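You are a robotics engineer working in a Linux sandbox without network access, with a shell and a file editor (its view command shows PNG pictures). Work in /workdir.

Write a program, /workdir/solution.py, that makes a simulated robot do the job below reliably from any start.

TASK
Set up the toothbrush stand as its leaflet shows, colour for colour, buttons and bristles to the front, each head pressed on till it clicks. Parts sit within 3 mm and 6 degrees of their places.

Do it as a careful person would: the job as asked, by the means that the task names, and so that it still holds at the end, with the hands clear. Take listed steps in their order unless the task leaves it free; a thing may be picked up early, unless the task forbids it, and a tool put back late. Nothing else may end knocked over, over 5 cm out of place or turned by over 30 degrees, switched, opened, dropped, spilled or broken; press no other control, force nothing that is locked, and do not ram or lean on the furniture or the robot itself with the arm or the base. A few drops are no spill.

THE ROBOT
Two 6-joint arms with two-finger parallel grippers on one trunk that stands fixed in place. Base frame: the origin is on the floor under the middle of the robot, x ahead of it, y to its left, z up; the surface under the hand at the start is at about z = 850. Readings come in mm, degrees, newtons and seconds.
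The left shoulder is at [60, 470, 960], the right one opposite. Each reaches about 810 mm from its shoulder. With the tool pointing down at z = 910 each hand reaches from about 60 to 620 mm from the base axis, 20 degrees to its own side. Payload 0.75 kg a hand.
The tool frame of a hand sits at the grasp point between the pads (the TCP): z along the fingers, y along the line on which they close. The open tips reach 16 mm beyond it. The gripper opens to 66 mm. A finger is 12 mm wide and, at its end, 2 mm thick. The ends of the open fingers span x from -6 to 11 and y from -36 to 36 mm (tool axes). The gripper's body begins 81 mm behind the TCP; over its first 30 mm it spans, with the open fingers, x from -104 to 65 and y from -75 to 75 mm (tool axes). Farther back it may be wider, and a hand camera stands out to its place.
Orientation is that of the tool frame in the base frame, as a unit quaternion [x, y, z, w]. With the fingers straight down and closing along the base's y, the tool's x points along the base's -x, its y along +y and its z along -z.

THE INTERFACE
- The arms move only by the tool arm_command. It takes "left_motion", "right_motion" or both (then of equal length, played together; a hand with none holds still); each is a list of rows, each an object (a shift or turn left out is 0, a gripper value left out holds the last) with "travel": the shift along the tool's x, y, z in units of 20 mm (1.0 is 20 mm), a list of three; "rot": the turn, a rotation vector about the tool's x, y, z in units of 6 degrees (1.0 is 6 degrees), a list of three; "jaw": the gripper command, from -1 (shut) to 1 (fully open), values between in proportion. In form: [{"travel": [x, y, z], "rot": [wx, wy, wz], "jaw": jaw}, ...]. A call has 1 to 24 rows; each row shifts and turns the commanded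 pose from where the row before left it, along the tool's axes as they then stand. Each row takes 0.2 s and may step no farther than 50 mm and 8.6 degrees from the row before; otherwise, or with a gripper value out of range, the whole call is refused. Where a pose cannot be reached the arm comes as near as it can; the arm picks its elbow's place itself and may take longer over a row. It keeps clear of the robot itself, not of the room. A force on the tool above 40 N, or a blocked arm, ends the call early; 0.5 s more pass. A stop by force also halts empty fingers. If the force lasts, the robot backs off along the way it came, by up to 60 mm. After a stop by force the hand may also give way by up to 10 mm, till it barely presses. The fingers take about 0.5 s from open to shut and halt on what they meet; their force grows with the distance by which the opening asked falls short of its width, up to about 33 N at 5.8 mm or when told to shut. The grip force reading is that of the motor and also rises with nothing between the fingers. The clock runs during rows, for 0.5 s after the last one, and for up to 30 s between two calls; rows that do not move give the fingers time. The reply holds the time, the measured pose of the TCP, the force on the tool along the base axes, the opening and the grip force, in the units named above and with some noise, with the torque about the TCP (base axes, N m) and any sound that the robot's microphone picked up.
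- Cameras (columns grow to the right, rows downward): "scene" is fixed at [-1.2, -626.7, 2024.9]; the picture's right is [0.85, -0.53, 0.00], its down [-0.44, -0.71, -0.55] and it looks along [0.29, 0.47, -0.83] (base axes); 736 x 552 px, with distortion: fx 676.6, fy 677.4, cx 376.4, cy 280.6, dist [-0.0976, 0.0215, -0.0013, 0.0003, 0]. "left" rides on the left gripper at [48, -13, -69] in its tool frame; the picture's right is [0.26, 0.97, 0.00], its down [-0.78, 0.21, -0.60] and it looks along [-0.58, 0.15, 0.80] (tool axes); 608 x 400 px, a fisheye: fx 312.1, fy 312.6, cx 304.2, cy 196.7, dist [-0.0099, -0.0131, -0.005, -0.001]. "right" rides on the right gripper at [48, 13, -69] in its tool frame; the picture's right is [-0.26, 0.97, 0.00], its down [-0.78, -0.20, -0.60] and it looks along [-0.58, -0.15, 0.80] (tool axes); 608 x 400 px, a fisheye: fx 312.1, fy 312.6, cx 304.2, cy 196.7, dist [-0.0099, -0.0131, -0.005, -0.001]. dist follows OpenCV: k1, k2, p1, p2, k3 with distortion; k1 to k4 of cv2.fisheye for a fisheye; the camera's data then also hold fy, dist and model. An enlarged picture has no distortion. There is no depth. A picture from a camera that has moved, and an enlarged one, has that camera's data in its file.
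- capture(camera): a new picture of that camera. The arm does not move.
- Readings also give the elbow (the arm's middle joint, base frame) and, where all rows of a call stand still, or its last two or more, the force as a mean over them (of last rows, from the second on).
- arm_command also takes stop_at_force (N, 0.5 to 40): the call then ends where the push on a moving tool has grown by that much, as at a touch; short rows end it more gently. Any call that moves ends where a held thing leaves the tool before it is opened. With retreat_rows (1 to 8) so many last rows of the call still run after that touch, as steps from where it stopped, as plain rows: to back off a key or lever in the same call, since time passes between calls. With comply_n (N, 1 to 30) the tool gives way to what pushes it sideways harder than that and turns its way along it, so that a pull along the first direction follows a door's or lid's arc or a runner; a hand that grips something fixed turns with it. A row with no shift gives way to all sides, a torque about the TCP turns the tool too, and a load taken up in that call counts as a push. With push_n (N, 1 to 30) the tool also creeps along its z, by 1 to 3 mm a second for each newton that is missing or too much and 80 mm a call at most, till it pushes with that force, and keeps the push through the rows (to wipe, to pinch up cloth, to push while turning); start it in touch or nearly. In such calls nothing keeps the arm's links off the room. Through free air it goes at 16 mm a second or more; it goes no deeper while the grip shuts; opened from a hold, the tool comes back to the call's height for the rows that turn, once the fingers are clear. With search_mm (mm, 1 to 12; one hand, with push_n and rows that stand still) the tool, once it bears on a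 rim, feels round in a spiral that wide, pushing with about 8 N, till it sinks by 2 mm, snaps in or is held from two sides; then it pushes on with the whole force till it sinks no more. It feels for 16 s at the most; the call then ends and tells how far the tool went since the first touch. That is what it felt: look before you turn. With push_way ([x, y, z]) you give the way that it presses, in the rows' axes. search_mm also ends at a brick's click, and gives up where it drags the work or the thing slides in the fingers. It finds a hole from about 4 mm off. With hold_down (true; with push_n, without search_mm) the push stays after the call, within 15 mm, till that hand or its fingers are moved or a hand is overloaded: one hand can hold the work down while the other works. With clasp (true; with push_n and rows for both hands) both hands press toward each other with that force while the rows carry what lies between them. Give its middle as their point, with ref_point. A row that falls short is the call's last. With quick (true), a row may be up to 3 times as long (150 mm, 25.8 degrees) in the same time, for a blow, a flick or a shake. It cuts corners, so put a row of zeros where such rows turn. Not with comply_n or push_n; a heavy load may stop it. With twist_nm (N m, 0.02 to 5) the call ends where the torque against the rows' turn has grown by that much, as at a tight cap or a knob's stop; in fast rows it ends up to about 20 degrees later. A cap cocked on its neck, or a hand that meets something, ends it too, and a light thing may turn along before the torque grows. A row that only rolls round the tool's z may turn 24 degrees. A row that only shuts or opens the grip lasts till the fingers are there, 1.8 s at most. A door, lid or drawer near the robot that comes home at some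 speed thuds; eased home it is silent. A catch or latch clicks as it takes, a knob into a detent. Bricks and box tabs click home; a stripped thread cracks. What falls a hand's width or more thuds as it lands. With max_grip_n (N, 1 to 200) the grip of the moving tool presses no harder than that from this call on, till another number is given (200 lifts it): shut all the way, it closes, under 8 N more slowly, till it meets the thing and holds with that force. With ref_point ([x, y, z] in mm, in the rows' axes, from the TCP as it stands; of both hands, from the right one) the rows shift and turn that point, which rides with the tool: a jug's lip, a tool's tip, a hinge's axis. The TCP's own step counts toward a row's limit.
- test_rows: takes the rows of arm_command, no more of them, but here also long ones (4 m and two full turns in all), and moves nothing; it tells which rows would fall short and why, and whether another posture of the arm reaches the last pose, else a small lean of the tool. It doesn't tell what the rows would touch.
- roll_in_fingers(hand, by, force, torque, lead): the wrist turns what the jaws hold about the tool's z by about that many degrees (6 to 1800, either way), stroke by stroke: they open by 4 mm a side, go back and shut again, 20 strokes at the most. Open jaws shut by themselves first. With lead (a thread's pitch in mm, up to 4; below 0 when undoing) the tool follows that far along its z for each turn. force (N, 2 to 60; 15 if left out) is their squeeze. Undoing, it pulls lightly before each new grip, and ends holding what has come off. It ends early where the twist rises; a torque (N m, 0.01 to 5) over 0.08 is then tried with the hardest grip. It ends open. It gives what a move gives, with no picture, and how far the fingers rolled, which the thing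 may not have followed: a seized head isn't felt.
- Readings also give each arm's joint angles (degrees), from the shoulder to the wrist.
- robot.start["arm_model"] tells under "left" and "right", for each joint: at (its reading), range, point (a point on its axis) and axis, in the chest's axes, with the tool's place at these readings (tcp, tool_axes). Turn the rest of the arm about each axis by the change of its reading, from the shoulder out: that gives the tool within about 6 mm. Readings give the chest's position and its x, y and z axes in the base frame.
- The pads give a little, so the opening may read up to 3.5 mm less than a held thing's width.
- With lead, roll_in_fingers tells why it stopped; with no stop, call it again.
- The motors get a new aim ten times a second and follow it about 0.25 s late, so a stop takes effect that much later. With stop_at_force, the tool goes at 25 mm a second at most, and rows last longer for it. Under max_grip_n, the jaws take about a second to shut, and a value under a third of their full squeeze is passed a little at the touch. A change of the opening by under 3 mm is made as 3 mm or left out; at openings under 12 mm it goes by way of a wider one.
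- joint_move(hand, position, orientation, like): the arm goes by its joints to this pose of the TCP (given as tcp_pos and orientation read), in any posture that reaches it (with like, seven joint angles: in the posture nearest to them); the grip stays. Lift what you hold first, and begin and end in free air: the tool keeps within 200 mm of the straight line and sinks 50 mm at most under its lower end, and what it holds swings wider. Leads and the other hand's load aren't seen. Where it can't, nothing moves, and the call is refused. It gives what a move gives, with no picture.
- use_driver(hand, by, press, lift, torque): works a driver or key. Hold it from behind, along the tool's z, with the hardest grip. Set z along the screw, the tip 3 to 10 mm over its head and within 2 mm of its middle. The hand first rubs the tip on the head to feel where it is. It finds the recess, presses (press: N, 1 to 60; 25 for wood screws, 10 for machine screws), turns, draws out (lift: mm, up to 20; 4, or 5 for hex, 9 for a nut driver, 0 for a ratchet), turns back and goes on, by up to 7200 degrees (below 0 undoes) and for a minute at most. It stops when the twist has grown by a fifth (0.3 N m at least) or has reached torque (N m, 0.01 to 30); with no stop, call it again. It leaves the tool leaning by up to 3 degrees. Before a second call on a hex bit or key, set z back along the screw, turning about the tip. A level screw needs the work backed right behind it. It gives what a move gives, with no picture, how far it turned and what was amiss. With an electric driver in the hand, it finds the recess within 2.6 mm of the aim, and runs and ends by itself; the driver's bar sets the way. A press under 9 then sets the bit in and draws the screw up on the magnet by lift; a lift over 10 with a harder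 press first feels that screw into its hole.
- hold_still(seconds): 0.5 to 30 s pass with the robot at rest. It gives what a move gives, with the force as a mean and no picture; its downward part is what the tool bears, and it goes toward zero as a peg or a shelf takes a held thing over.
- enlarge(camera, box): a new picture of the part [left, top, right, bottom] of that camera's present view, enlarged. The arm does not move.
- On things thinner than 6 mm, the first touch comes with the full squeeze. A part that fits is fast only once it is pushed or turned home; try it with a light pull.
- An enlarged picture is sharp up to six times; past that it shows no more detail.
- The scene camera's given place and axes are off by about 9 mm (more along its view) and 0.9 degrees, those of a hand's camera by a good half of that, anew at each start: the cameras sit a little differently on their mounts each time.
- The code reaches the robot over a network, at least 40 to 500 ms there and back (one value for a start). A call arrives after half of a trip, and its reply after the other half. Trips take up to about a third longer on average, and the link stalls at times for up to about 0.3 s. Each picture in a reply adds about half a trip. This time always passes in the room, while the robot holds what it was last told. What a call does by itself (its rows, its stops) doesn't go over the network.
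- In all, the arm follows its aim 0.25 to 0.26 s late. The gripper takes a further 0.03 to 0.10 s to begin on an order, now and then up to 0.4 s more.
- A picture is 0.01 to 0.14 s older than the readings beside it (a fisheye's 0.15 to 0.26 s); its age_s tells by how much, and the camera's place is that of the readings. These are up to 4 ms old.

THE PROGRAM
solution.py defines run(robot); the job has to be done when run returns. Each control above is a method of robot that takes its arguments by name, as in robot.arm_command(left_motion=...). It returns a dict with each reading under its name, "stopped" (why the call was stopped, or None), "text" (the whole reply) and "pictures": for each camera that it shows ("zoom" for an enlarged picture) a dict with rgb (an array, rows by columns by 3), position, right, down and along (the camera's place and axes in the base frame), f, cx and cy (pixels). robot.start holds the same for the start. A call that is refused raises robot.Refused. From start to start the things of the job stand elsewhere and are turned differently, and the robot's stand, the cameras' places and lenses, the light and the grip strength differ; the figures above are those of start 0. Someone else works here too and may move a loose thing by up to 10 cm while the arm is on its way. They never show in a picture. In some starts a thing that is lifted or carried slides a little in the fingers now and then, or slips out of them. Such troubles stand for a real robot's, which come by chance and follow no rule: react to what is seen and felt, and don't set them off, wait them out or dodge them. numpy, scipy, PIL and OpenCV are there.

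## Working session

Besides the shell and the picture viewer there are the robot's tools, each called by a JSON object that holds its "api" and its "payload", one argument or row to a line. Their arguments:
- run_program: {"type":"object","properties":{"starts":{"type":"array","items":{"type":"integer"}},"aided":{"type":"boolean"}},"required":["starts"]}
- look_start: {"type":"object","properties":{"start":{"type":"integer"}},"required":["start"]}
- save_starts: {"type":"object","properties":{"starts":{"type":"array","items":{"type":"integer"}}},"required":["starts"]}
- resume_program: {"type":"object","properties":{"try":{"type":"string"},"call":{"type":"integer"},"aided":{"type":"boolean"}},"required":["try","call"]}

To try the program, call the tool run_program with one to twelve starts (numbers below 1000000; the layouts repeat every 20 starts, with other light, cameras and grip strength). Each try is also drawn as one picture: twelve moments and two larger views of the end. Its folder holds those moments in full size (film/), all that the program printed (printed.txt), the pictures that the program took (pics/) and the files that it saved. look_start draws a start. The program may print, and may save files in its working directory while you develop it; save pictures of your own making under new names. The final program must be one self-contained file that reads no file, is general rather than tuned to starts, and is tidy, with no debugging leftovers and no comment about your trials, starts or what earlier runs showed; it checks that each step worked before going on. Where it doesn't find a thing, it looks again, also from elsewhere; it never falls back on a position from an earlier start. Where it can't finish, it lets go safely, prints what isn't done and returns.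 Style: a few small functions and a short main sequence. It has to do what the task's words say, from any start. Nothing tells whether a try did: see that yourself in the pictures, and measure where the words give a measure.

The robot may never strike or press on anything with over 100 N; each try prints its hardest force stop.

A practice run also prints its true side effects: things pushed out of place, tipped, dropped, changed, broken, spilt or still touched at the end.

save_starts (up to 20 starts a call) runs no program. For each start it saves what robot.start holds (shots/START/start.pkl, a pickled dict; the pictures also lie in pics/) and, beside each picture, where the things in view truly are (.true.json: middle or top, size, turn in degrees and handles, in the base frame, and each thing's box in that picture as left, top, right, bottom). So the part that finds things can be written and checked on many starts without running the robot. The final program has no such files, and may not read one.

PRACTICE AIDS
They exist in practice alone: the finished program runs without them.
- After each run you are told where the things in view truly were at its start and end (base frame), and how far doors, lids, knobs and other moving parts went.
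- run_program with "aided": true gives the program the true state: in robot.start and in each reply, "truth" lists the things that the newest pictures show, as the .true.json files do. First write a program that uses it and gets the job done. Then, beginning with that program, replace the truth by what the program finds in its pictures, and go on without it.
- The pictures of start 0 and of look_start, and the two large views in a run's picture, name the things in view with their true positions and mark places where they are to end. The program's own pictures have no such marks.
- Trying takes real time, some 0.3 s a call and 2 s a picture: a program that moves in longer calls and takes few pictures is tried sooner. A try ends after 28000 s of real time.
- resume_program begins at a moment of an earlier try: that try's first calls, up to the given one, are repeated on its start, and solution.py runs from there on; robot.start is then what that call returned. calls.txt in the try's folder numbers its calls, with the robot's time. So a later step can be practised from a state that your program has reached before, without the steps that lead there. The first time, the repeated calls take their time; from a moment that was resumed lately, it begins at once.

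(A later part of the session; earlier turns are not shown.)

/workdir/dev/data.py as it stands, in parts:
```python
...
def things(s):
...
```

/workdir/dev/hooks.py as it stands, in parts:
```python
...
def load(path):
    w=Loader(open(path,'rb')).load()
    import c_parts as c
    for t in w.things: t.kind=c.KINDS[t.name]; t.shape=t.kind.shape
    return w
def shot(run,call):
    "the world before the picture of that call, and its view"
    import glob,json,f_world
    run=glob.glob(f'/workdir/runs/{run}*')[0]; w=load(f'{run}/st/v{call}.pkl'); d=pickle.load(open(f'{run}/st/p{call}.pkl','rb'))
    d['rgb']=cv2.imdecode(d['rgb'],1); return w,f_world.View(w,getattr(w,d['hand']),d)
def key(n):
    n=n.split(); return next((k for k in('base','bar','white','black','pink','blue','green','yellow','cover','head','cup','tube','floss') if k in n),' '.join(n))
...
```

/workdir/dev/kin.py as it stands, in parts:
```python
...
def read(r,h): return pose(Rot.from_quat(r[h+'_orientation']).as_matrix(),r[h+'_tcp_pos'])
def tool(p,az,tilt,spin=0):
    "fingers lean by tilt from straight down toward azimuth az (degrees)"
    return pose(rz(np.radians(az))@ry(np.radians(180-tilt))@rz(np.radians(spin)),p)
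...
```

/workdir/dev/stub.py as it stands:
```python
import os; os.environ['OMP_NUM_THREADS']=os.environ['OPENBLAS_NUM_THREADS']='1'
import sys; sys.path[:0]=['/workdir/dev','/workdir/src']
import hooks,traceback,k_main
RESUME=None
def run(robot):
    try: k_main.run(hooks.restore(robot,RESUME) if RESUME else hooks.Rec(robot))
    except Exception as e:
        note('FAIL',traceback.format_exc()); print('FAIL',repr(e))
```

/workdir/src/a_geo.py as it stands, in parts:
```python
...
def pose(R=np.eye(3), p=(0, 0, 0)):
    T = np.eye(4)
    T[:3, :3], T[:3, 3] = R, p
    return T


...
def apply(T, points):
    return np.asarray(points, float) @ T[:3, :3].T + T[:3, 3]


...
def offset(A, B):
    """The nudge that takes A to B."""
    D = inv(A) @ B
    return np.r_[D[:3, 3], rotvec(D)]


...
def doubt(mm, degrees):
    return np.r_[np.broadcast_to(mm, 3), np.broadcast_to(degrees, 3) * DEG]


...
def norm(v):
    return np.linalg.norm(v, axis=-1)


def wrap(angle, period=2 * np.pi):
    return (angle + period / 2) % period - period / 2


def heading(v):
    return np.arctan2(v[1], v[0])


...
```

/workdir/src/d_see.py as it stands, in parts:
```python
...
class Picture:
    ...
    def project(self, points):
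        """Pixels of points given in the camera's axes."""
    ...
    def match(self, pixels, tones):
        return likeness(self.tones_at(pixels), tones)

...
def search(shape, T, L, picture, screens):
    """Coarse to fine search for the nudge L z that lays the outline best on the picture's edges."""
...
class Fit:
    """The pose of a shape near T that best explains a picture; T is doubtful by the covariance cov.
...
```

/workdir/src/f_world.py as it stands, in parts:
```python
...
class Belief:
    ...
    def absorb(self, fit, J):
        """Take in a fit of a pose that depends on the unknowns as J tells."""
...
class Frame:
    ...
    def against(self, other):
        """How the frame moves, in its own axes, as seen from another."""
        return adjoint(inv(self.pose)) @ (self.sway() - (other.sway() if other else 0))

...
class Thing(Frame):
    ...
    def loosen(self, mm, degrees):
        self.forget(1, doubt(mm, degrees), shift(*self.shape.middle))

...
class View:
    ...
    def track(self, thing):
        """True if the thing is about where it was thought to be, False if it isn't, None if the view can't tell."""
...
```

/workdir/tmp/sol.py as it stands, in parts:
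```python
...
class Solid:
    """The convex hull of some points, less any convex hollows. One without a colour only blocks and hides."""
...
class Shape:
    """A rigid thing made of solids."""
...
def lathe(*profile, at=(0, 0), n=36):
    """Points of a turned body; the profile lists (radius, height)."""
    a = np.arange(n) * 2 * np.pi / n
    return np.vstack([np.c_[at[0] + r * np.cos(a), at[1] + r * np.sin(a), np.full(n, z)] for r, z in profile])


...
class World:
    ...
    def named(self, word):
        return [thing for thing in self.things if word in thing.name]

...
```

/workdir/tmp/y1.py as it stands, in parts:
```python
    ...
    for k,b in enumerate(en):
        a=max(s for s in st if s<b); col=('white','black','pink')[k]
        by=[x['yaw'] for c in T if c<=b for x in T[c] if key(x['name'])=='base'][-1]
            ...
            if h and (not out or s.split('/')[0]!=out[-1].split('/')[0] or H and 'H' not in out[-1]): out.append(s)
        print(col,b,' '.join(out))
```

```bash
cd /workdir; python - <<'E'
s=open('tmp/y1.py').read()
s=s.replace("en=[int(re.match(r'\\[(\\d+)',l)[1]) for l in L if 'MARK head' in l]","en=[int(re.match(r'\\[(\\d+)',l)[1]) for l in L if 'END head' in l]")
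s=s.replace("('white','black','pink')[k]","('white','black','pink')[min(k,2)]")
s=s.replace("print(col,b,' '.join(out))","""est=[(int(re.match(r'\\[(\\d+)',l)[1]),l) for l in L if ' rel ' in l or 'END head' in l]
        print(col,b,' '.join(out),' | est',' '.join(l.replace(']',' ').split()[-1] for c,l in est if a<=c<=b))""")
open('tmp/y1.py','w').write(s)
E
python tmp/y1.py 043 042 | cut -c1-200
```

```text
== /043_start40
white 652 46:0t1/H1 29:0t0/H1 13:0t2/H1 SNAP 0:-1t0/H1  | est 0.2 -0.2 -0. -0.2 -0. -0.
black 710 50:2t2/H-1 26:2t2/H-1 10:2t2/H-1 9:2t2/H-1 SNAP 0:3t1/H-1  | est -0.3 -0.3 -0.3 1.5 2.7 2.7
pink 767 SNAP  | est -3.8 -0.7 0.7 0.3 0.6 -0.2 6.4
== /043_start46
white 619 47:0t0/H-1 23:0t0/H-1 12:-1t1/H-1 SNAP 0:-2t1/H-1  | est 0.8 0.3 0.4 -0.6 -0.5 -0.5
black 688 SNAP  | est -1.3 -1.6 0.9 -0.4 -0.2 1. 1.5 1.5
pink 757 45:-2t0/H0 24:0t0/H0 42:0t0/H0 43:0t0/H0 25:0t1/H0 10:0t0/H0 SNAP 0:1t1/H0  | est -1.4 -0.5 -0.1 -0.8 -0.3 -0.2 0.9 0.9
== /043_start49
white 625 45:1t0/H2 46:1t0/H2 28:0t0/H2 11:1t1/H2 10:1t1/H2 SNAP 0:4t0/H3  | est 1.6 -0. 0.6 0.9 3.5 3.5
black 679 46:0t0/H2 23:0t0/H2 10:1t1/H2 SNAP 0:1t1/H2  | est -0.7 -0.1 0.2 -0.3 -1. -1.
pink 736 SNAP  | est 2.2 -0.9 0.3 1. 0.7 0.9 0.9
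== /043_start50
white 826 47:0t1/H4 27:0t1/H4 9:0t1/H4 8:0t1/H4 SNAP 0:0t1/H4  | est -0. -0. 0.5 1.4 -0. -0.
black 877 47:1t1/H-2 27:1t1/H-2 12:2t0/H-2 SNAP 0:2t0/H-2  | est 0.2 -0.1 0.6 1.9 2. 2.
pink 934 SNAP  | est -0.2 0.1 0.6 0.7 1.4 1.4
== /043_start51
white 488 47:4t0/H1 27:5t1/H1 13:5t2/H1 SNAP 0:6t1/H1  | est -1.1 0.2 -0.7 0.5 3.6 3.6
black 590 46:1t0/H-1 24:0t0/H-1 10:0t1/H-1 SNAP 0:0t1/H0  | est 1.8 -0.1 0.1 0.8 2.4 2.4
pink 693 SNAP  | est -1.9 -2.3 -0.2 -0.3 0.4 -0. 2.7 2.7
== /043_start52
white 612 45:1t0/H-1 27:-1t0/H-1 26:-1t0/H-1 7:-2t1/H-1 SNAP 0:-2t1/H-1  | est 1.7 -0.4 -0. 0. -0.5 -3.
black 671 45:1t1/H-2 44:-1t0/H-2 25:-2t0/H-2 25:-1t0/H-2 7:-2t1/H-2 SNAP 0:-1t0/H-2  | est 1.8 0.7 -0.3 -0.7 -1.5 -1.3 -1.3
pink 730 SNAP  | est 1.1 0.1 -0.4 -2.4 -1.6 -1.6
== /043_start54
white 729 SNAP  | est 1.9 1.8 -0.1 0.2 1.8 1.2 1.2
black 788 46:-1t0/H-1 47:-3t1/H-1 26:-3t0/H-1 12:-3t1/H-1 SNAP 0:-3t0/H-1  | est 2.1 -0.2 -0.2 0.2 0. -2.9 -2.9
pink 850 48:3t0/H-4 49:0t1/H-4 25:1t1/H-4 11:2t3/H-4 SNAP 0:8t1/H-4  | est 2.6 -1.8 -0.8 -0.6 1. 3.4 6.6
== /043_start55
white 494 47:1t1/H1 45:-3t1/H1 24:-4t0/H1 9:-4t1/H1 SNAP 0:-4t1/H2  | est 4.3 1.2 -0.2 0.3 -0.1 -0.8 -0.8
black 555 SNAP  | est 0.3 -0.1 0.2 -0.1 -2.8 -2.8
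pink 616 40:4t1/H2 41:4t1/H2 35:1t2/H2 36:1t2/H2 28:1t1/H2 13:1t0/H2 12:1t0/H2 SNAP 0:2t1/H3  | est 3.6 1.5 0.7 1.2 1.5 1.8 1.8
== /042_start21
white 525 48:0t0/H0 28:0t0/H0 27:0t0/H0 12:0t1/H0 11:0t1/H0 SNAP 0:0t0/H0  | est -0.4 -0.2 -1.2 3.5 0.8
black 586 45:1t1/H2 23:2t0/H2 12:2t1/H2 12:-3t1/H-2 12:2t1/H3 SNAP 0:2t0/H3  | est -0.1 -0. 4.9 -4.8 -0.3 -1.1 -1.1
pink 634 SNAP  | est 0.5 0.6 0.7 2. 2.
== /042_start23
white 626 47:1t1/H0 29:1t0/H0 28:1t0/H0 7:1t1/H1 7:-1t1/H-1 SNAP 0:-2t0/H-1  | est -0.3 0.1 2.1 -0. -4. -4.
black 728   | est 0. 0.2 0.5 0.8 2. -1.6 -1.4 -1.2 -1.2
pink 756   | est 0. 0.2 0.5 0.8 2. -1.6 -1.4 -1.2 -1.2 -1. -0.9 -0.1 -2.7 -2.7
pink 787   | est 0. 0.2 0.5 0.8 2. -1.6 -1.4 -1.2 -1.2 -1. -0.9 -0.1 -2.7 -2.7 -2.7 2.5 0.3 0.8 2. 2.
pink 841 SNAP  | est -0.5 -0.3 0.3 -2.3 -2.3
pink 893 45:-1t6/H0 28:-1t4/H0 12:-1t6/H-1 SNAP 0:-1t2/H-1  | est -0.6 -0. -1.7 -0.5 -0.5
== /042_start25
white 559 48:5t2/H2 27:5t1/H2 12:5t2/H2 SNAP 0:6t1/H2  | est 0.4 0. 0.1 2.8 2.8
black 611 SNAP  | est 0.2 0.4 0.3 -1. -1.
pink 666 44:3t0/H0 25:3t0/H0 6:3t2/H0 7:0t2/H-2 SNAP 0:6t1/H-1  | est 0.2 0.7 3.5 0.6 3.6 3.6
pink 692 44:3t0/H0 25:3t0/H0 6:3t2/H0 7:0t2/H-2 SNAP 0:6t1/H-1 0:1t0/H-6 0:-4t0/H-11 0:0t1/H-8 0:0t0/H-8  | est 0.2 0.7 3.5 0.6 3.6 3.6 5.3 4.7 -2.9 0.3 -2.3 -2.3
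== /042_start28
white 615 SNAP  | est 0. 0.7 2.5 0.8 -0.2 -0.2
black 667 45:-2t0/H-2 28:-2t1/H-2 7:-2t1/H-2 SNAP 0:-2t0/H-2  | est 0.5 1.1 0.9 0.5 0.5
pink 715 44:-1t0/H0 28:-2t0/H0 6:-1t1/H0 SNAP 0:1t0/H1  | est -0.2 0. 1.6 -0.6 -0.6
== /042_start30
== /042_start33
white 485 47:-4t1/H0 25:-5t0/H0 6:-5t2/H0 6:-3t1/H1 SNAP 0:-4t1/H1  | est -0.5 -0.5 -1.9 -0.3 -1. -1.
black 557 SNAP  | est 0.8 0.4 0.8 0.4 -0.4 -0.4
pink 608 47:5t1/H1 48:5t1/H1 27:6t1/H1 26:6t1/H1 6:6t1/H1 6:3t1/H-1 SNAP 0:2t1/H-1  | est 0.2 0.3 3.6 0.5 -2. 4.7
pink 631 47:5t1/H1 48:5t1/H1 27:6t1/H1 26:6t1/H1 6:6t1/H1 6:3t1/H-1 SNAP 0:2t1/H-1 0:3t1/H-1 0:-2t1/H-5 0:2t1/H-1 0:2t0/H-1  | est 0.2 0.3 3.6 0.5 -2. 4.7 4.7 -3.3 0. 5.8 5.8
pink 649 47:5t1/H1 48:5t1/H1 27:6t1/H1 26:6t1/H1 6:6t1/H1 6:3t1/H-1 SNAP 0:2t1/H-1 0:3t1/H-1 0:-2t1/H-5 0:2t1/H-1 0:2t0/H-1 0:1t0/H-2 0:-3t0/H-6 0:-3t1/H-6  | est 0.2 0.3 3.6 0.5 -2. 4.7 4.7 -3.3 0. 5
== /042_start38
white 538 47:-22t1/H0 24:-22t1/H0 7:-22t0/H0 7:7t1/H23 7:1t1/H19 SNAP 0:0t1/H17  | est -0.5 -0.7 -2.4 5.4 1.8 2.2 2.2
black 596 SNAP  | est 0.6 0.4 -3.5 1.2 2.4 2.4
pink 644 42:-1t1/H1 27:-1t1/H1 6:-1t2/H1 SNAP 0:-1t1/H1  | est -0.7 -1.1 1.6 -1.2 -1.2
```

```bash
cd /workdir; grep -E "spy.*pink" runs/043_start54/log.txt | cut -c1-200; cat > tmp/y2.py <<'E'
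import sys,pickle,cv2,numpy as np,glob
sys.path[:0]=['/workdir/dev']
def pic(run,c):
    d=pickle.load(open(glob.glob(f'/workdir/runs/{run}*')[0]+f'/st/p{c}.pkl','rb')); return cv2.imdecode(d['rgb'],1)[...,::-1]
ims=[pic(*a) for a in [('043_start51',457),('043_start51',458),('043_start51',474),('043_start51',487),('043_start51',488),('043_start54',815),('043_start54',816),('043_start54',850)]]
print([i.shape for i in ims])
ims=[cv2.resize(i,(480,480),interpolation=cv2.INTER_AREA) for i in ims]
cv2.imwrite('tmp/m.png',np.vstack([np.hstack(ims[:4]),np.hstack(ims[4:])]))
E
python tmp/y2.py
```

```text
[293]   spy pink [435, 404, 972] y-81 t0 d35
[298]   spy pink [386, -39, 991] y-83 t1 d446
[303]   spy pink [388, -35, 983] y-83 t0 d9
[319]   spy pink [388, -30, 956] y-83 t1 d27
[546]   spy pink [389, -32, 954] y-88 t0 d1; green [390, -28, 1047] y-75 t2 d30
[(608, 608, 3), (608, 608, 3), (608, 608, 3), (608, 608, 3), (608, 608, 3), (608, 608, 3), (608, 608, 3), (608, 608, 3)]
```

View /workdir/tmp/m.png

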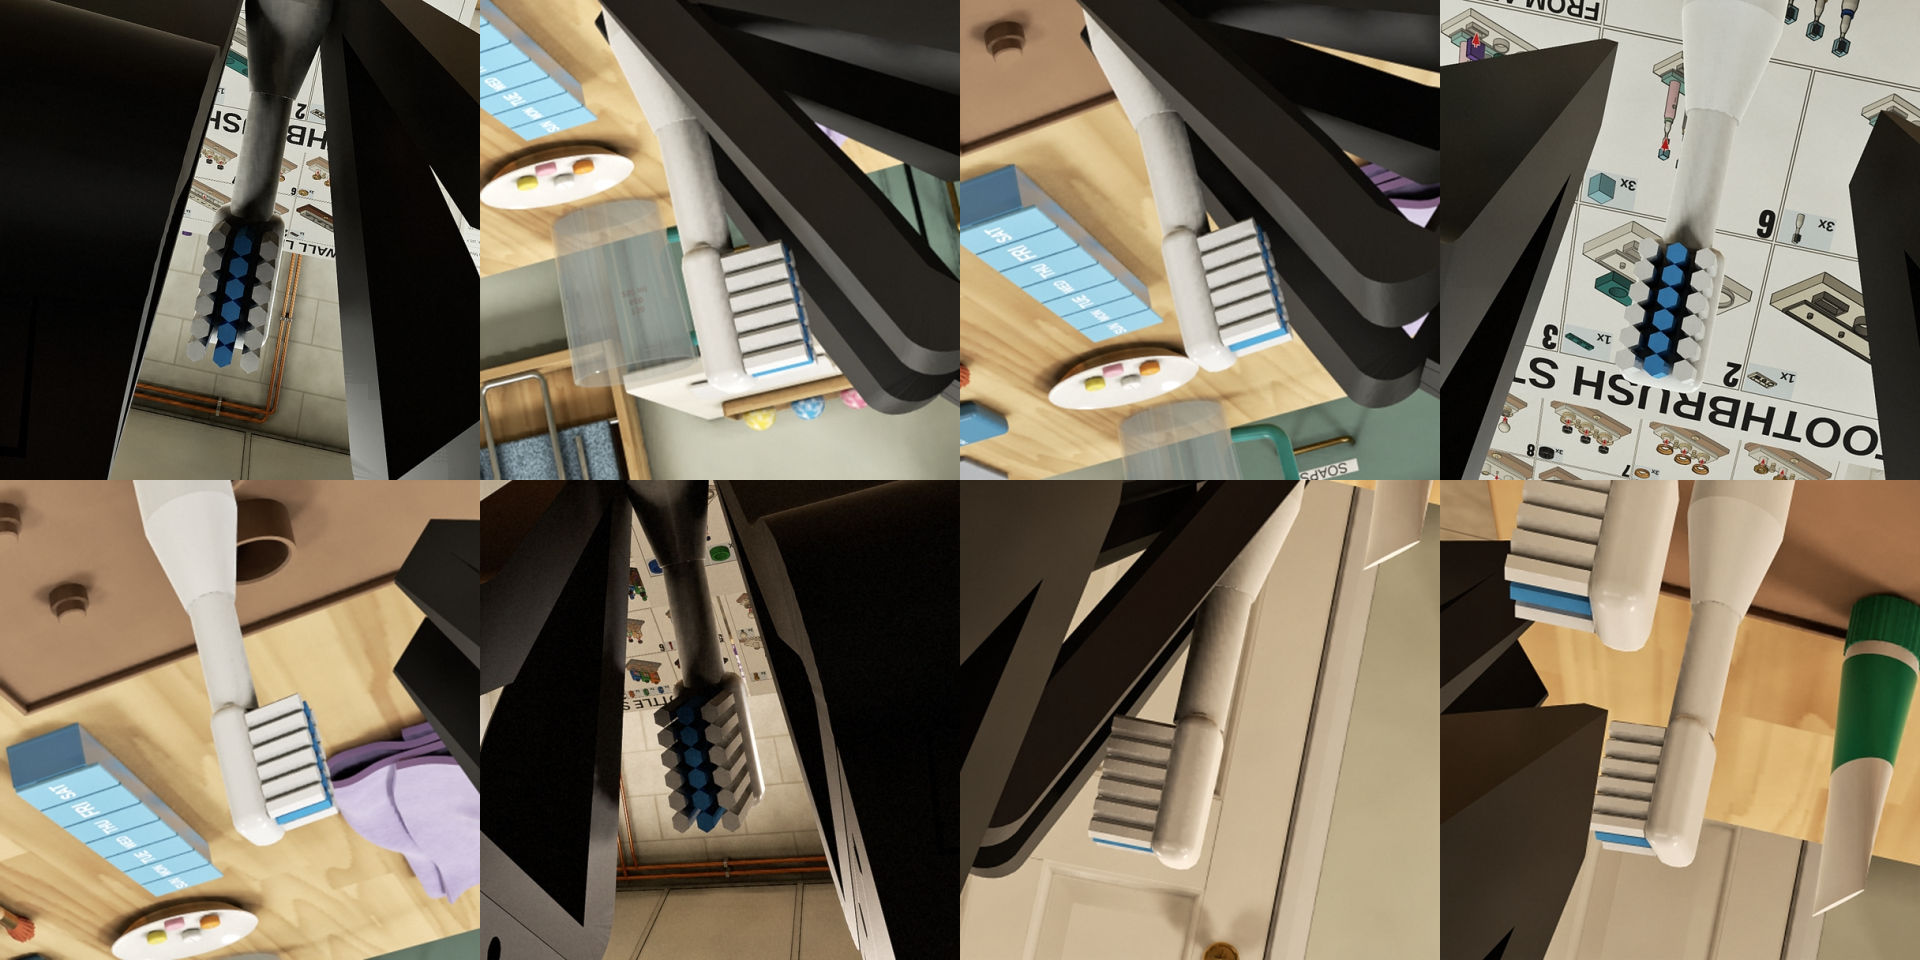

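```bash
cd /workdir; cat > solution.py <<'E'
import sys,pickle; sys.path[:0]=['/workdir/dev']
def calls(d):
    f=open(d+'/log.pkl','rb')
    while 1:
        try: yield pickle.load(f)
        except EOFError: return
def run(robot):
    C=list(calls('/workdir/runs/043_start54'))
    def show(tag):
        r=robot.capture(camera='left'); t=r['truth']; t=t['things'] if isinstance(t,dict) else t
        print(tag,[(x['name'][:5],x['centre'],x['yaw'],x['tilt']) for x in t if 'centre' in x and ('pink' in x['name'] or 'head' in x['name'] and x['centre'][2]>1000 and x['centre'][1]<0)])
    show(836)
    for i in range(836,848):
        n,kw,_=C[i]
        if n!='arm_command': continue
        r=robot.arm_command(**kw); show((i+1,'snap' in r['text'],r['right_tcp_pos'],r['right_gripper_width']))
E
cat runs/043_start54/calls.txt | sed -n 834,850p | cut -c1-150
```

```text
834 1602.7 s enlarge
835 1603.7 s enlarge
836 1604.5 s enlarge
837 1608.1 s arm_command
838 1609.6 s arm_command
839 1611.1 s arm_command
840 1612.7 s arm_command
841 1614.4 s arm_command
842 1616.1 s arm_command
843 1617.7 s arm_command
844 1619.8 s arm_command
845 1621.1 s arm_command
846 1622.6 s arm_command
847 1625.5 s arm_command
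848 1625.8 s capture
849 1626.9 s enlarge
850 1627.7 s enlarge
```

{"api": "resume_program", "payload": {
  "try": "043_start54",
  "call": 836,
  "aided": true
}}

```text
start 54: the program ran to its end; ended at 1630 s after 23 calls; force stops 0; side effects: none; picture: runs/044_start54/film.png
truly, at the start (base frame, mm): toothbrush stand base middle [437.0, -2.0, 869.0], turned 12.0 degrees; brush holder bar middle [361.0, 347.0, 864.0], turned -91.0 degrees; white toothbrush handle middle [435.0, 335.0, 937.0], turned -66.0 degrees; blue ring middle [509.0, 266.0, 865.0], turned -91.0 degrees; bristle cover middle [440.0, -159.0, 867.0], turned 19.0 degrees; black toothbrush handle middle [433.0, 267.0, 937.0], turned -121.0 degrees; yellow ring middle [512.0, 402.0, 865.0], turned -91.0 degrees; bristle cover middle [422.0, -222.0, 867.0], turned 84.0 degrees; pink toothbrush handle middle [436.0, 403.0, 937.0], turned -81.0 degrees; green ring middle [511.0, 334.0, 865.0], turned -91.0 degrees; bristle cover middle [528.0, -239.0, 867.0], turned -3.0 degrees; rinse cup middle [522.0, -187.0, 895.0], turned -93.0 degrees; mint toothpaste tube middle [439.0, -369.0, 917.0], turned 71.0 degrees; purple floss box middle [510.0, -330.0, 879.0], turned -50.0 degrees; sonic brush head middle [367.0, -171.0, 893.0], turned -113.0 degrees; sonic brush head middle [364.0, -232.0, 893.0], turned -78.0 degrees
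truly, at the end (base frame, mm): toothbrush stand base middle [354.0, 30.0, 869.0], turned -84.0 degrees; brush holder bar middle [382.0, 33.0, 881.0], turned -84.0 degrees; white toothbrush handle middle [375.0, 97.0, 954.0], turned -81.0 degrees; blue ring middle [374.0, 97.0, 1012.0], turned -175.0 degrees; bristle cover middle [440.0, -160.0, 867.0], turned 19.0 degrees; black toothbrush handle middle [382.0, 34.0, 954.0], turned -85.0 degrees; yellow ring middle [382.0, 34.0, 1012.0], turned -38.0 degrees; bristle cover middle [422.0, -223.0, 867.0], turned 84.0 degrees; pink toothbrush handle middle [389.0, -31.0, 954.0], turned -87.0 degrees; green ring middle [389.0, -31.0, 1012.0], turned -131.0 degrees; bristle cover middle [527.0, -239.0, 867.0], turned -3.0 degrees; rinse cup middle [522.0, -187.0, 895.0], turned -92.0 degrees; mint toothpaste tube middle [439.0, -370.0, 917.0], turned 71.0 degrees; purple floss box middle [510.0, -331.0, 879.0], turned -49.0 degrees; sonic brush head middle [380.0, 33.0, 1055.0], turned -87.0 degrees; sonic brush head middle [387.0, -32.0, 1055.0], turned -75.0 degrees
836 [('pink ', [389.0, -32.0, 955.0], -88.0, 1), ('sonic', [387.0, -32.0, 1066.0], -82.0, 3)]
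(837, False, [382.3, -29.6, 1046.4], 13.7) [('pink ', [389.0, -32.0, 955.0], -88.0, 1), ('sonic', [387.0, -32.0, 1063.0], -82.0, 3)]
(838, False, [383.2, -29.6, 1045.3], 13.7) [('pink ', [390.0, -32.0, 955.0], -88.0, 1), ('sonic', [388.0, -32.0, 1062.0], -82.0, 3)]
(839, False, [383.0, -30.4, 1045.3], 13.7) [('pink ', [390.0, -32.0, 955.0], -88.0, 1), ('sonic', [387.0, -33.0, 1062.0], -81.0, 3)]
(840, False, [383.1, -30.2, 1045.1], 13.7) [('pink ', [390.0, -32.0, 955.0], -88.0, 1), ('sonic', [388.0, -32.0, 1062.0], -81.0, 3)]
(841, False, [382.1, -30.5, 1042.5], 13.3) [('pink ', [389.0, -32.0, 955.0], -88.0, 0), ('sonic', [387.0, -33.0, 1060.0], -76.0, 2)]
(842, False, [381.8, -30.4, 1042.3], 13.3) [('pink ', [389.0, -32.0, 955.0], -88.0, 0), ('sonic', [387.0, -33.0, 1059.0], -76.0, 2)]
(843, True, [382.0, -30.2, 1037.8], 13.3) [('pink ', [389.0, -32.0, 955.0], -88.0, 0), ('sonic', [388.0, -33.0, 1055.0], -76.0, 1)]
(844, False, [383.2, -29.7, 1038.1], 13.3) [('pink ', [390.0, -31.0, 955.0], -88.0, 1), ('sonic', [389.0, -32.0, 1055.0], -76.0, 1)]
(845, False, [383.7, -29.7, 1038.4], 13.3) [('pink ', [390.0, -31.0, 955.0], -87.0, 1), ('sonic', [390.0, -32.0, 1056.0], -76.0, 1)]
(846, False, [384.3, -29.7, 1039.3], 29.3) [('pink ', [391.0, -27.0, 956.0], -87.0, 3), ('sonic', [391.0, -24.0, 1057.0], -75.0, 2)]
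(847, False, [348.9, -28.2, 1072.9], 29.3) [('pink ', [389.0, -31.0, 954.0], -87.0, 0), ('sonic', [387.0, -32.0, 1055.0], -75.0, 1)]
```

```bash
cd /workdir; cp dev/stub.py solution.py; cat > tmp/y3.py <<'E'
import glob,re,numpy as np
rows=[]
for d in sorted(glob.glob('/workdir/runs/0[34]*')):
    try: L=open(d+'/log.txt').read().splitlines()
    except: continue
    cur=None
    for l in L:
        m=re.search(r'plan head (\w+) [\d.]+ \(\(\(0, (\d+), (\d+), (\d+)\)',l)
        if m: cur=dict(d=d[-11:],side=int(m[4]),tilt=int(m[3]),w=[],p=[]); rows.append(cur); continue
        if 'plan ' in l or 'END head' in l: cur=None
        if cur is None: continue
        m=re.search(r'\] grip ([\d.]+)',l)
        if m: cur['w'].append(float(m[1]))
        if '] press ' in l: cur['p'].append(float(l.split()[-1]))
for r in sorted(rows,key=lambda r:r['side']):
    if r['p']: print(r['side'],r['tilt'],r['d'],r['w'],r['p'])
E
python tmp/y3.py
```

```text
70 70 042_start23 [13.7] [13.5, 13.5, 13.5, 13.5, 13.5, 13.5, 13.5]
70 50 042_start23 [13.3] [13.3, 13.3, 13.3, 13.3, 13.3]
70 40 042_start38 [13.3] [13.1, 13.1]
70 45 043_start55 [13.3] [13.2, 13.2, 13.2]
80 45 041_start22 [13.7] [13.7, 13.7]
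80 45 041_start36 [13.5] [13.5, 13.5, 13.5]
80 45 041_start36 [14.0] [14.0, 14.0]
80 45 042_start21 [14.0] [14.0, 14.0, 14.0, 14.0, 14.0, 14.0, 14.0]
80 45 042_start25 [13.8] [13.8, 13.8, 13.8, 13.8, 13.4]
80 50 042_start28 [13.9] [13.9, 13.9, 13.9]
80 45 042_start33 [13.7] [13.5, 13.5, 13.5, 13.5]
80 45 043_start40 [14.0] [14.0, 14.0, 14.0]
80 45 043_start50 [13.8] [13.7, 13.7, 13.7]
80 45 043_start51 [13.8] [13.8, 13.8, 13.8]
80 45 043_start52 [13.9] [13.9, 13.9, 13.9]
80 45 043_start54 [13.7] [13.3, 13.3, 13.3]
90 50 041_start39 [14.0] [13.1, 13.1, 13.1, 13.1, 13.1, 13.1, 13.1]
90 45 041_start39 [14.0] [14.0, 14.0]
90 50 043_start49 [14.2] [14.2, 14.2, 14.2]
90 45 043_start54 [14.0] [14.0, 14.0, 14.0, 14.0]
90 45 043_start55 [14.1] [14.1, 14.1]
100 45 042_start21 [14.0] [14.0, 14.0, 14.0, 14.0, 14.0]
100 35 042_start21 [13.6] [13.6, 13.6]
100 45 042_start23 [13.9] [13.9, 13.9, 13.9, 13.9]
100 45 042_start28 [13.9] [13.9, 13.9, 13.9, 13.9]
100 45 042_start33 [13.7] [13.7, 13.7, 13.7, 13.7, 13.7]
100 45 042_start38 [13.8] [13.6, 13.6, 13.6, 13.6, 13.6]
100 45 043_start40 [14.0] [14.0, 14.0, 14.0, 14.0]
100 45 043_start46 [13.8] [13.8, 13.8, 13.8]
100 45 043_start50 [13.8] [13.8, 13.8, 13.8]
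110 40 042_start23 [13.1] [13.1, 13.1, 13.1]
110 45 042_start33 [13.1] [13.1, 13.1, 13.1, 13.1, 13.1]
110 35 042_start38 [13.1] [13.1, 13.1, 13.1, 13.1, 13.1]
110 45 043_start46 [13.2] [13.2, 13.2]
110 45 043_start52 [13.1] [13.1, 13.1, 13.1]
120 50 041_start22 [13.7] [13.7, 13.7, 13.7, 13.3, 13.3, 13.3]
120 50 041_start39 [13.3] [13.1, 13.1, 13.1, 13.1, 13.1]
120 45 042_start25 [13.4] [13.4, 13.4, 13.4, 13.4, 13.1]
120 50 043_start49 [13.8] [13.4, 13.4, 13.4]
120 35 043_start50 [13.7] [13.4, 13.3, 13.3]
120 40 043_start52 [13.7] [13.5, 13.3, 13.3]
120 45 043_start54 [13.5] [13.3, 13.3, 13.1]
120 45 043_start55 [13.3] [13.3, 13.3]
130 45 042_start28 [14.1] [14.1, 14.1, 14.1, 14.1, 14.1]
130 35 043_start40 [14.0] [14.0, 14.0]
130 50 043_start51 [14.3] [14.0, 14.0, 14.0]
140 45 041_start22 [13.9] [13.9, 13.9, 13.9, 13.9, 13.9, 13.9]
150 40 042_start25 [13.4] [13.4, 13.4, 13.4]
170 40 041_start36 [13.5] [13.5, 13.5, 13.5]
170 45 043_start46 [13.8] [13.8, 13.8]
210 35 043_start49 [13.6] [13.4, 13.4, 13.4]
210 45 043_start51 [13.5] [13.5, 13.5]
```

```bash
cd /workdir; cat > tmp/y4.py <<'E'
import os; os.environ['OMP_NUM_THREADS']=os.environ['OPENBLAS_NUM_THREADS']='1'
import sys,glob,pickle,re,numpy as np
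sys.path[:0]=['/workdir/dev']
from hooks import *
import hooks,k_main
def calls(d):
    f=open(d+'/log.pkl','rb')
    while 1:
        try: yield pickle.load(f)
        except EOFError: return
D=[]
for d in sorted(glob.glob('/workdir/runs/04[23]*')):
    L=open(d+'/log.txt').read().splitlines(); C=list(calls(d))
    T={}
    for i,(n,kw,rep) in enumerate(C):
        t=rep.get('truth')
        if t and n in('capture','enlarge'): T[i+1]=[x for x in (t['things'] if isinstance(t,dict) else t) if 'centre' in x]
    cs=sorted({int(re.match(r'\[(\d+)',l)[1]) for l in L if '] turn head' in l})
    for c in cs:
        if not(C[c-1][0]=='enlarge' and C[c-2][0]=='enlarge'): continue
        if not os.path.exists(f'{d}/st/v{c-1}.pkl'): continue
        by=[x['yaw'] for k in T if k<=c for x in T[k] if key(x['name'])=='base'][-1]
        w=load(f'{d}/st/v{c-1}.pkl'); arm=getattr(w,C[c-2][1]['camera'])
        h=arm.held or min(w.named('head'),key=lambda t:norm(t.pose[:3,3]-arm.tool.pose[:3,3]))
        if h.name!='head' or h.pose[2,3]<1000: continue
        tr=[x for k in(c-1,c) for x in T.get(k,[]) if key(x['name'])=='head' and norm(x['centre']-h.middle)<20]
        if not tr: continue
        D.append(dict(run=d.split('/')[-1],call=c,held=bool(arm.held),idx=w.things.index(h),true=wrap(tr[0]['yaw']-by,360)))
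pickle.dump(D,open('tmp/heads.pkl','wb')); print(len(D),sum(d['held'] for d in D))
E
python tmp/y4.py; cat > tmp/y5.py <<'E'
import os; os.environ['OMP_NUM_THREADS']=os.environ['OPENBLAS_NUM_THREADS']='1'
import sys; sys.path[:0]=['/workdir/dev']
from hooks import *
import k_main
D=pickle.load(open('tmp/heads.pkl','rb')); ims=[]
for d in D[::3][:36]:
    w,v=shot(d['run'],d['call']-1); h=w.things[d['idx']]; v.track(h)
    T=inv(v.pose)@h.pose
    z,x=np.mgrid[80:50:-0.1,-8:8:0.1]
    at=v.picture.project(apply(T,np.dstack([x,0*x-11.25,z]))).astype(np.float32)
    im=cv2.remap(v.picture.rgb[...,::-1],at,None,cv2.INTER_LINEAR); im=(255*(im/255)**0.6).astype(np.uint8)
    im[:,80][::4]=(0,0,255); eye=inv(T)[:3,3]
    cv2.putText(im,f"{d['true']-heading((inv(w.base.pose)@h.pose)[:,0])/DEG:.1f} {'H' if d['held'] else ''} {heading(eye)/DEG+90:.0f}",(2,14),0,.5,(0,255,0),1); ims.append(im)
while len(ims)%12: ims.append(0*ims[0])
cv2.imwrite('tmp/m.png',np.vstack([np.hstack(ims[i:i+12]) for i in range(0,len(ims),12)]))
E
python tmp/y5.py
```

```text
133 69
```

View /workdir/tmp/m.png

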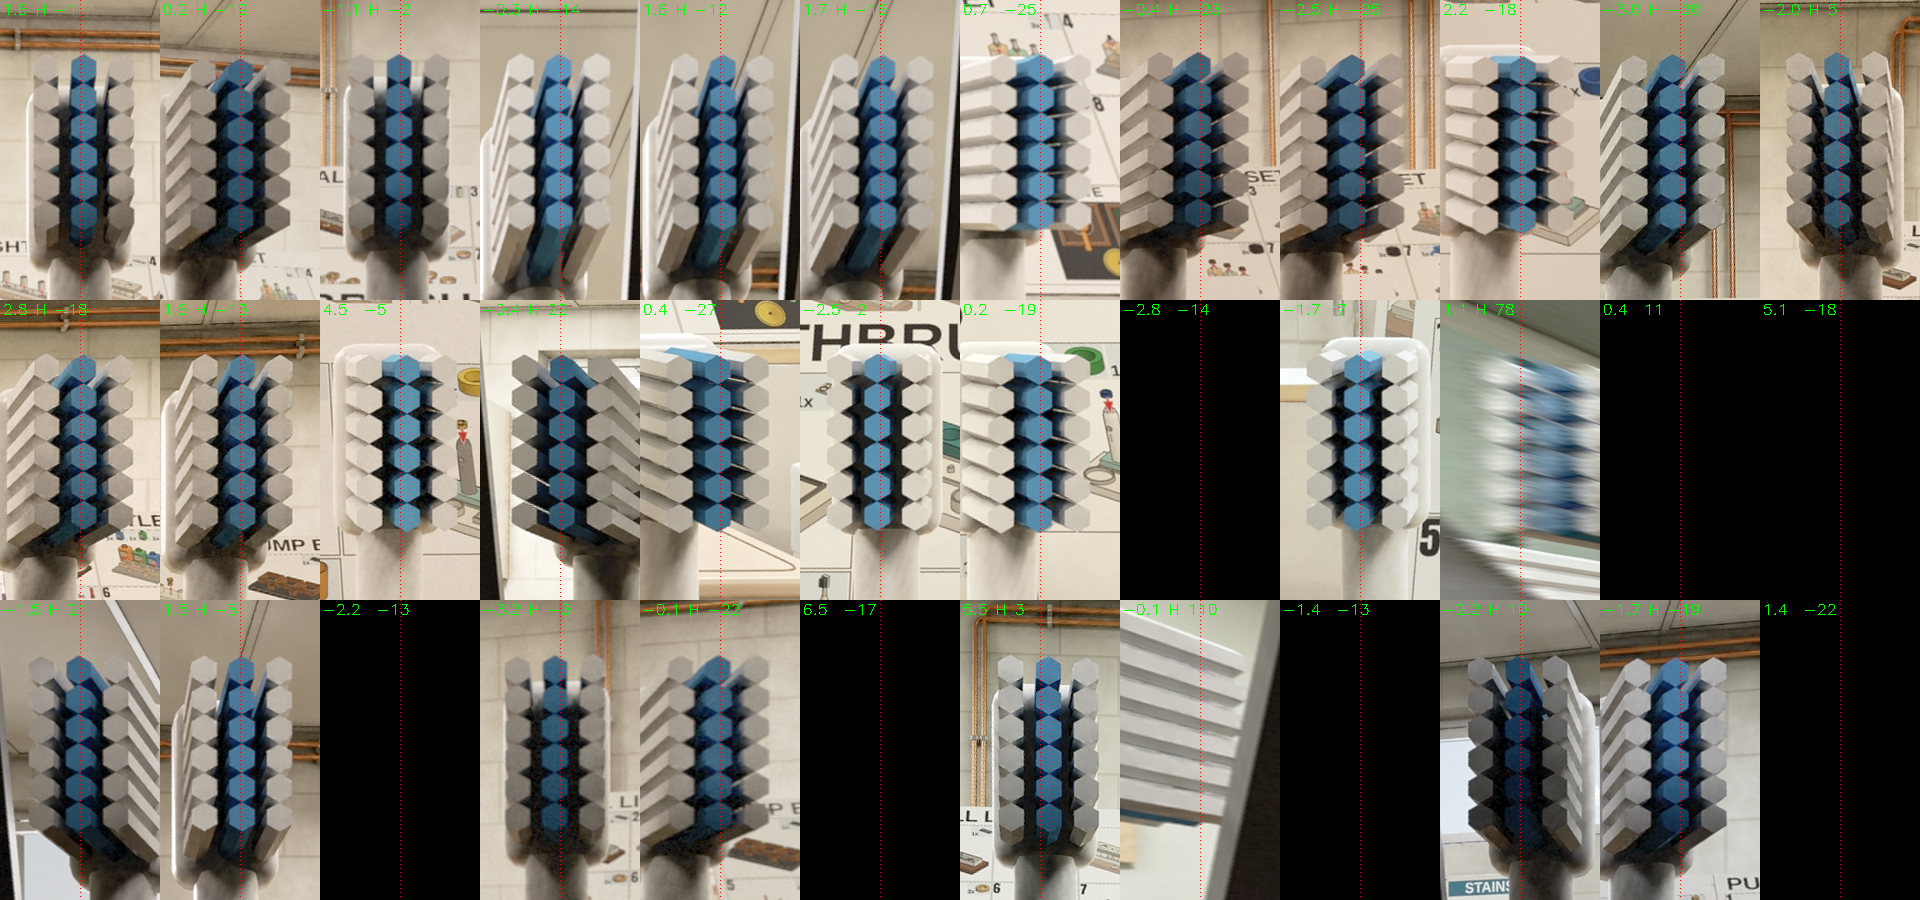

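```bash
cd /workdir; cat > tmp/y6.py <<'E'
import os; os.environ['OMP_NUM_THREADS']=os.environ['OPENBLAS_NUM_THREADS']='1'
import sys,copy; sys.path[:0]=['/workdir/dev']
from hooks import *
import k_main,d_see,time
from k_main import *
D=pickle.load(open('tmp/heads.pkl','rb'))
def tufts(col=3.7,yw=-10.8,yb=-11.25,z0=58.2,r=1.5):
    return Shape(*[Solid([(x+u,y+t,z+v) for v,u,_ in lathe((r,0),n=6) for t in(0,0.05)],c,creases=False) for x,y,c in((-col,yw,'white'),(0,yb,'bristle'),(col,yw,'white')) for z in z0+3*np.arange(6)])
def ev(S,yerr,verbose=True):
    R=[]
    for d in D:
        w,v=shot(d['run'],d['call']-1); h=w.things[d['idx']]
        if norm(v.pose[:3,3]-h.middle)>120: continue
        err=lambda:d['true']-heading((inv(w.base.pose)@h.pose)[:,0])/DEG
        e0=err(); h.loosen(0,(0,0,3))
        fit,J=v.fit(h)
        if fit.length>=40 and fit.edges>.54:
            fit.error=np.diag(doubt(0.12,(0.1,0.1,yerr))**2); w.belief.absorb(fit,J)
        e1=err(); T=inv(v.pose)@h.pose; eye=inv(T)[:3,3]; ang=wrap(heading(eye)/DEG+90,360)
        if abs(ang)>55: continue
        J=h.against(v.arm.camera); t0=time.time(); f=Fit(S,T,J@w.belief.cov@J.T,v.picture,[])
        if f.length: w.belief.absorb(f,J)
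        R.append((e0,e1,err(),ang,f.edges,f.colour,d['held'],*offset(T,f.T)[:3]))
        if verbose: print(d['run'],d['call'],np.round(R[-1],2).tolist(),'%.2f'%(time.time()-t0))
    R=np.array(R); ok=np.abs(R[:,0])<12
    print(len(R),'rms',np.sqrt((R[ok,:3]**2).mean(0)).round(2).tolist(),'max',np.abs(R[ok,:3]).max(0),'edges %.2f'%R[:,4].mean(),'slope',np.polyfit(R[ok,3],R[ok,2],1).round(3).tolist(),R[ok,7:].mean(0).round(2).tolist())
    return R
if __name__=='__main__': ev(tufts(),4)
E
python tmp/y6.py
```

```text
042_start21 513 [0.24, 1.63, 0.78, -0.79, 0.87, 0.8, 1.0, 0.04, -0.57, 0.2] 0.06
042_start21 566 [1.73, -1.2, 0.46, -20.33, 0.87, 0.67, 1.0, -0.14, -0.26, 0.02] 0.05
042_start21 569 [-3.39, -0.91, 0.48, -20.0, 0.87, 0.64, 1.0, -0.05, -0.24, -0.05] 0.04
042_start21 572 [1.64, 1.64, 0.65, -17.32, 0.92, 0.63, 1.0, -0.06, -0.25, -0.01] 0.04
042_start23 612 [0.26, -0.69, -0.13, -1.89, 0.91, 0.68, 1.0, -0.05, -0.56, 0.2] 0.04
042_start23 615 [-1.76, -1.46, -0.22, -2.77, 0.93, 0.64, 1.0, -0.06, -0.57, 0.18] 0.05
042_start23 709 [1.09, 0.29, 0.58, -13.45, 0.84, 0.77, 1.0, -0.06, -0.37, 0.13] 0.05
042_start23 712 [-0.6, 0.14, 0.37, -13.33, 0.84, 0.77, 1.0, -0.06, -0.34, 0.07] 0.05
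042_start23 740 [1.29, 1.51, 0.59, -11.69, 0.81, 0.79, 1.0, -0.02, -0.28, 0.12] 0.07
042_start23 768 [4.6, 2.84, 0.42, -14.2, 0.82, 0.79, 1.0, -0.06, -0.44, 0.12] 0.05
042_start23 771 [1.83, 1.56, 0.64, -15.95, 0.81, 0.78, 1.0, -0.07, -0.38, 0.1] 0.05
042_start23 881 [0.17, -0.74, 0.83, -28.5, 0.82, 0.81, 1.0, -0.3, -0.61, 0.17] 0.05
042_start25 547 [3.84, 1.61, -0.45, 18.2, 0.9, 0.09, 1.0, 0.03, -0.54, 0.16] 0.05
042_start25 651 [2.25, -0.77, 1.21, -23.72, 0.92, 0.67, 1.0, -0.28, -0.56, 0.33] 0.05
042_start25 654 [-0.32, -0.92, 0.71, -24.15, 0.88, 0.63, 1.0, -0.12, -0.2, 0.03] 0.06
042_start25 680 [0.83, -1.81, 1.13, -24.25, 0.9, 0.77, 1.0, -0.25, -0.42, 0.22] 0.05
042_start25 683 [-4.08, -3.9, 0.38, -26.04, 0.89, 0.67, 1.0, -0.2, -0.39, 0.15] 0.05
042_start25 686 [-0.41, -0.49, 2.26, -23.73, 0.92, 0.75, 1.0, -0.07, -0.22, 0.1] 0.05
042_start28 656 [-1.68, -1.7, -0.46, -0.4, 0.96, 0.72, 1.0, -0.05, -0.39, 0.12] 0.05
042_start28 705 [0.18, -0.77, 0.36, -18.26, 0.93, 0.77, 1.0, -0.15, -0.38, 0.21] 0.05
042_start33 470 [-3.51, -2.93, -1.09, 4.4, 0.92, 0.8, 1.0, -0.01, -0.52, 0.23] 0.05
042_start33 473 [-2.16, -2.2, -0.85, 5.07, 0.92, 0.77, 1.0, -0.01, -0.57, 0.21] 0.05
042_start33 594 [5.85, 4.26, 1.58, -16.33, 0.93, 0.85, 1.0, -0.06, -0.51, 0.17] 0.05
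042_start33 597 [3.08, 2.93, 1.53, -17.98, 0.92, 0.83, 1.0, -0.07, -0.51, 0.19] 0.05
042_start33 622 [-1.76, -0.19, 0.6, -14.42, 0.91, 0.85, 1.0, -0.08, -0.46, 0.29] 0.05
042_start33 625 [2.0, 2.5, 1.14, -11.96, 0.93, 0.86, 1.0, 0.0, -0.35, 0.15] 0.05
042_start33 643 [-2.88, -0.52, 0.44, -12.89, 0.88, 0.76, 1.0, -0.09, -0.41, 0.26] 0.05
042_start38 517 [-21.61, -21.28, -19.5, 1.33, 0.63, 0.25, 1.0, 0.0, -0.43, 0.14] 0.05
042_start38 522 [6.76, 3.34, 0.23, 25.29, 0.95, 0.58, 1.0, 0.11, -0.43, 0.16] 0.05
042_start38 525 [0.56, -0.03, -1.25, 22.84, 0.93, 0.7, 1.0, 0.1, -0.44, 0.18] 0.08
042_start38 635 [-0.23, -0.18, 1.59, -30.04, 0.9, 0.36, 1.0, -0.09, -0.31, 0.24] 0.08
043_start40 618 [-1.32, -1.54, -0.43, 0.18, 0.93, 0.5, 1.0, -0.03, -0.68, 0.18] 0.05
043_start40 637 [-0.95, -1.1, -0.19, 0.4, 0.91, 0.62, 1.0, -0.01, -0.4, 0.18] 0.05
043_start40 681 [1.95, 1.28, 3.19, -17.58, 0.93, 0.49, 1.0, -0.18, -0.71, 0.55] 0.05
043_start40 697 [1.82, 0.29, 0.77, -18.34, 0.94, 0.5, 1.0, -0.07, -0.36, 0.13] 0.05
043_start46 587 [0.87, 0.85, -0.18, 7.62, 0.91, 0.63, 1.0, 0.05, -0.59, 0.02] 0.05
043_start46 605 [-1.22, 0.09, -0.55, 7.44, 0.92, 0.56, 1.0, 0.04, -0.32, 0.14] 0.09
043_start49 593 [-0.57, -1.25, -0.07, 21.65, 0.8, 0.58, 1.0, 0.11, -0.49, 0.1] 0.05
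043_start49 611 [-0.88, -1.22, -0.51, 21.29, 0.83, 0.6, 1.0, 0.11, -0.43, 0.14] 0.05
043_start49 647 [-1.17, 0.34, 1.05, -8.64, 0.89, 0.79, 1.0, -0.03, -0.6, 0.13] 0.05
043_start49 665 [0.56, 1.41, 0.98, -7.59, 0.89, 0.79, 1.0, -0.01, -0.42, 0.08] 0.05
043_start50 796 [-1.47, -2.06, -1.04, -2.08, 0.88, 0.61, 1.0, -0.16, -0.92, 0.22] 0.05
043_start50 813 [-1.67, -3.0, -0.73, -2.34, 0.89, 0.55, 1.0, -0.05, -0.3, 0.09] 0.05
043_start50 848 [0.75, -0.88, 0.36, -22.45, 0.86, 0.69, 1.0, -0.58, -0.96, 0.58] 0.05
043_start50 863 [1.49, 0.31, 1.23, -21.98, 0.89, 0.68, 1.0, -0.17, -0.46, 0.18] 0.08
043_start51 458 [4.32, 4.85, 1.23, 3.04, 0.93, 0.62, 1.0, 0.1, -0.58, 0.17] 0.05
043_start51 474 [5.1, 5.38, 1.61, 3.14, 0.93, 0.63, 1.0, 0.05, -0.13, -0.01] 0.05
043_start52 580 [1.97, -1.06, -0.33, 10.65, 0.78, 0.17, 1.0, 0.04, -0.42, 0.09] 0.05
043_start52 599 [-1.87, -2.18, -1.13, 10.41, 0.91, 0.18, 1.0, -0.03, -0.18, 0.06] 0.05
043_start52 639 [0.56, -0.41, 0.87, -17.9, 0.91, 0.46, 1.0, -0.07, -0.35, 0.05] 0.05
043_start52 642 [-0.71, 0.08, 0.56, -17.29, 0.92, 0.5, 1.0, -0.02, -0.22, 0.05] 0.05
043_start52 658 [-1.07, -0.05, 0.49, -17.54, 0.9, 0.48, 1.0, -0.0, -0.27, 0.13] 0.07
043_start54 752 [0.24, -1.7, -0.51, -11.4, 0.89, 0.5, 1.0, -0.24, -0.71, 0.35] 0.05
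043_start54 755 [-1.76, -1.2, -0.3, -11.06, 0.88, 0.54, 1.0, -0.17, -0.59, 0.22] 0.05
043_start54 773 [-1.89, -1.78, 0.08, -11.24, 0.94, 0.6, 1.0, -0.06, -0.33, 0.17] 0.08
043_start54 813 [2.78, 0.57, 0.53, -19.12, 0.88, 0.57, 1.0, -0.2, -0.53, 0.15] 0.05
043_start54 816 [-0.18, -0.33, 0.83, -20.33, 0.93, 0.55, 1.0, -0.11, -0.52, 0.16] 0.05
043_start54 836 [1.69, 0.45, 1.22, -20.2, 0.93, 0.6, 1.0, -0.05, -0.36, 0.16] 0.07
043_start55 462 [0.09, -2.95, -0.91, -32.98, 0.89, 0.8, 1.0, -0.31, -0.37, 0.27] 0.05
043_start55 465 [-3.04, -3.57, -0.38, -33.89, 0.9, 0.78, 1.0, -0.04, -0.03, -0.07] 0.07
043_start55 481 [-4.28, -4.42, -0.1, -34.97, 0.94, 0.74, 1.0, -0.14, -0.28, 0.17] 0.08
043_start55 583 [2.21, 0.53, -0.79, 19.42, 0.93, 0.34, 1.0, 0.08, -0.45, 0.19] 0.05
043_start55 586 [-0.46, -0.92, -1.49, 18.52, 0.93, 0.39, 1.0, 0.09, -0.43, 0.18] 0.05
043_start55 603 [-0.88, -1.37, -2.07, 18.1, 0.91, 0.18, 1.0, 0.04, -0.35, 0.16] 0.05
64 rms [2.32, 1.97, 0.98] max [6.8 5.4 3.2] edges 0.89 slope [-0.033, 0.002] [-0.07, -0.43, 0.16]
```

```bash
cd /workdir; cat > tmp/y7.py <<'E'
from y6 import *
for kw,ye in[(dict(yw=-11.2,yb=-11.7,z0=58.4),4),(dict(yw=-11.5,yb=-12,z0=58.5),4),(dict(yw=-11.5,yb=-11.5,z0=58.4),4),(dict(yw=-11.2,yb=-11.7,z0=58.4,col=3.6),4),(dict(yw=-11.2,yb=-11.7,z0=58.4),8),(dict(yw=-11.2,yb=-11.7,z0=58.4),1.5)]:
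    print(kw,ye,end=' '); ev(tufts(**kw),ye,False)
E
cd tmp; sed -i "s#tmp/heads.pkl#/workdir/tmp/heads.pkl#" y6.py; time python y7.py
```

```text
{'yw': -11.2, 'yb': -11.7, 'z0': 58.4} 4 64 rms [2.32, 1.97, 1.16] max [6.8 5.4 3.5] edges 0.88 slope [-0.045, 0.007] [-0.04, -0.12, -0.06]
{'yw': -11.5, 'yb': -12, 'z0': 58.5} 4 64 rms [2.32, 1.97, 1.28] max [6.8 5.4 3.6] edges 0.86 slope [-0.053, 0.021] [-0.02, 0.09, -0.18]
{'yw': -11.5, 'yb': -11.5, 'z0': 58.4} 4 64 rms [2.32, 1.97, 1.17] max [6.8 5.4 3.4] edges 0.94 slope [-0.047, 0.032] [-0.06, -0.26, -0.11]
{'yw': -11.2, 'yb': -11.7, 'z0': 58.4, 'col': 3.6} 4 64 rms [2.32, 1.97, 1.24] max [6.8 5.4 3.8] edges 0.81 slope [-0.053, -0.033] [-0.03, 0.0, -0.06]
{'yw': -11.2, 'yb': -11.7, 'z0': 58.4} 8 64 rms [2.32, 2.04, 1.19] max [6.8 5.2 3.6] edges 0.88 slope [-0.048, 0.042] [-0.04, -0.13, -0.06]
{'yw': -11.2, 'yb': -11.7, 'z0': 58.4} 1.5 64 rms [2.32, 2.33, 1.23] max [6.8 5.6 2.9] edges 0.87 slope [-0.026, -0.124] [-0.06, -0.07, -0.06]
real	1m10.744s
user	1m7.553s
sys	0m2.784s
```

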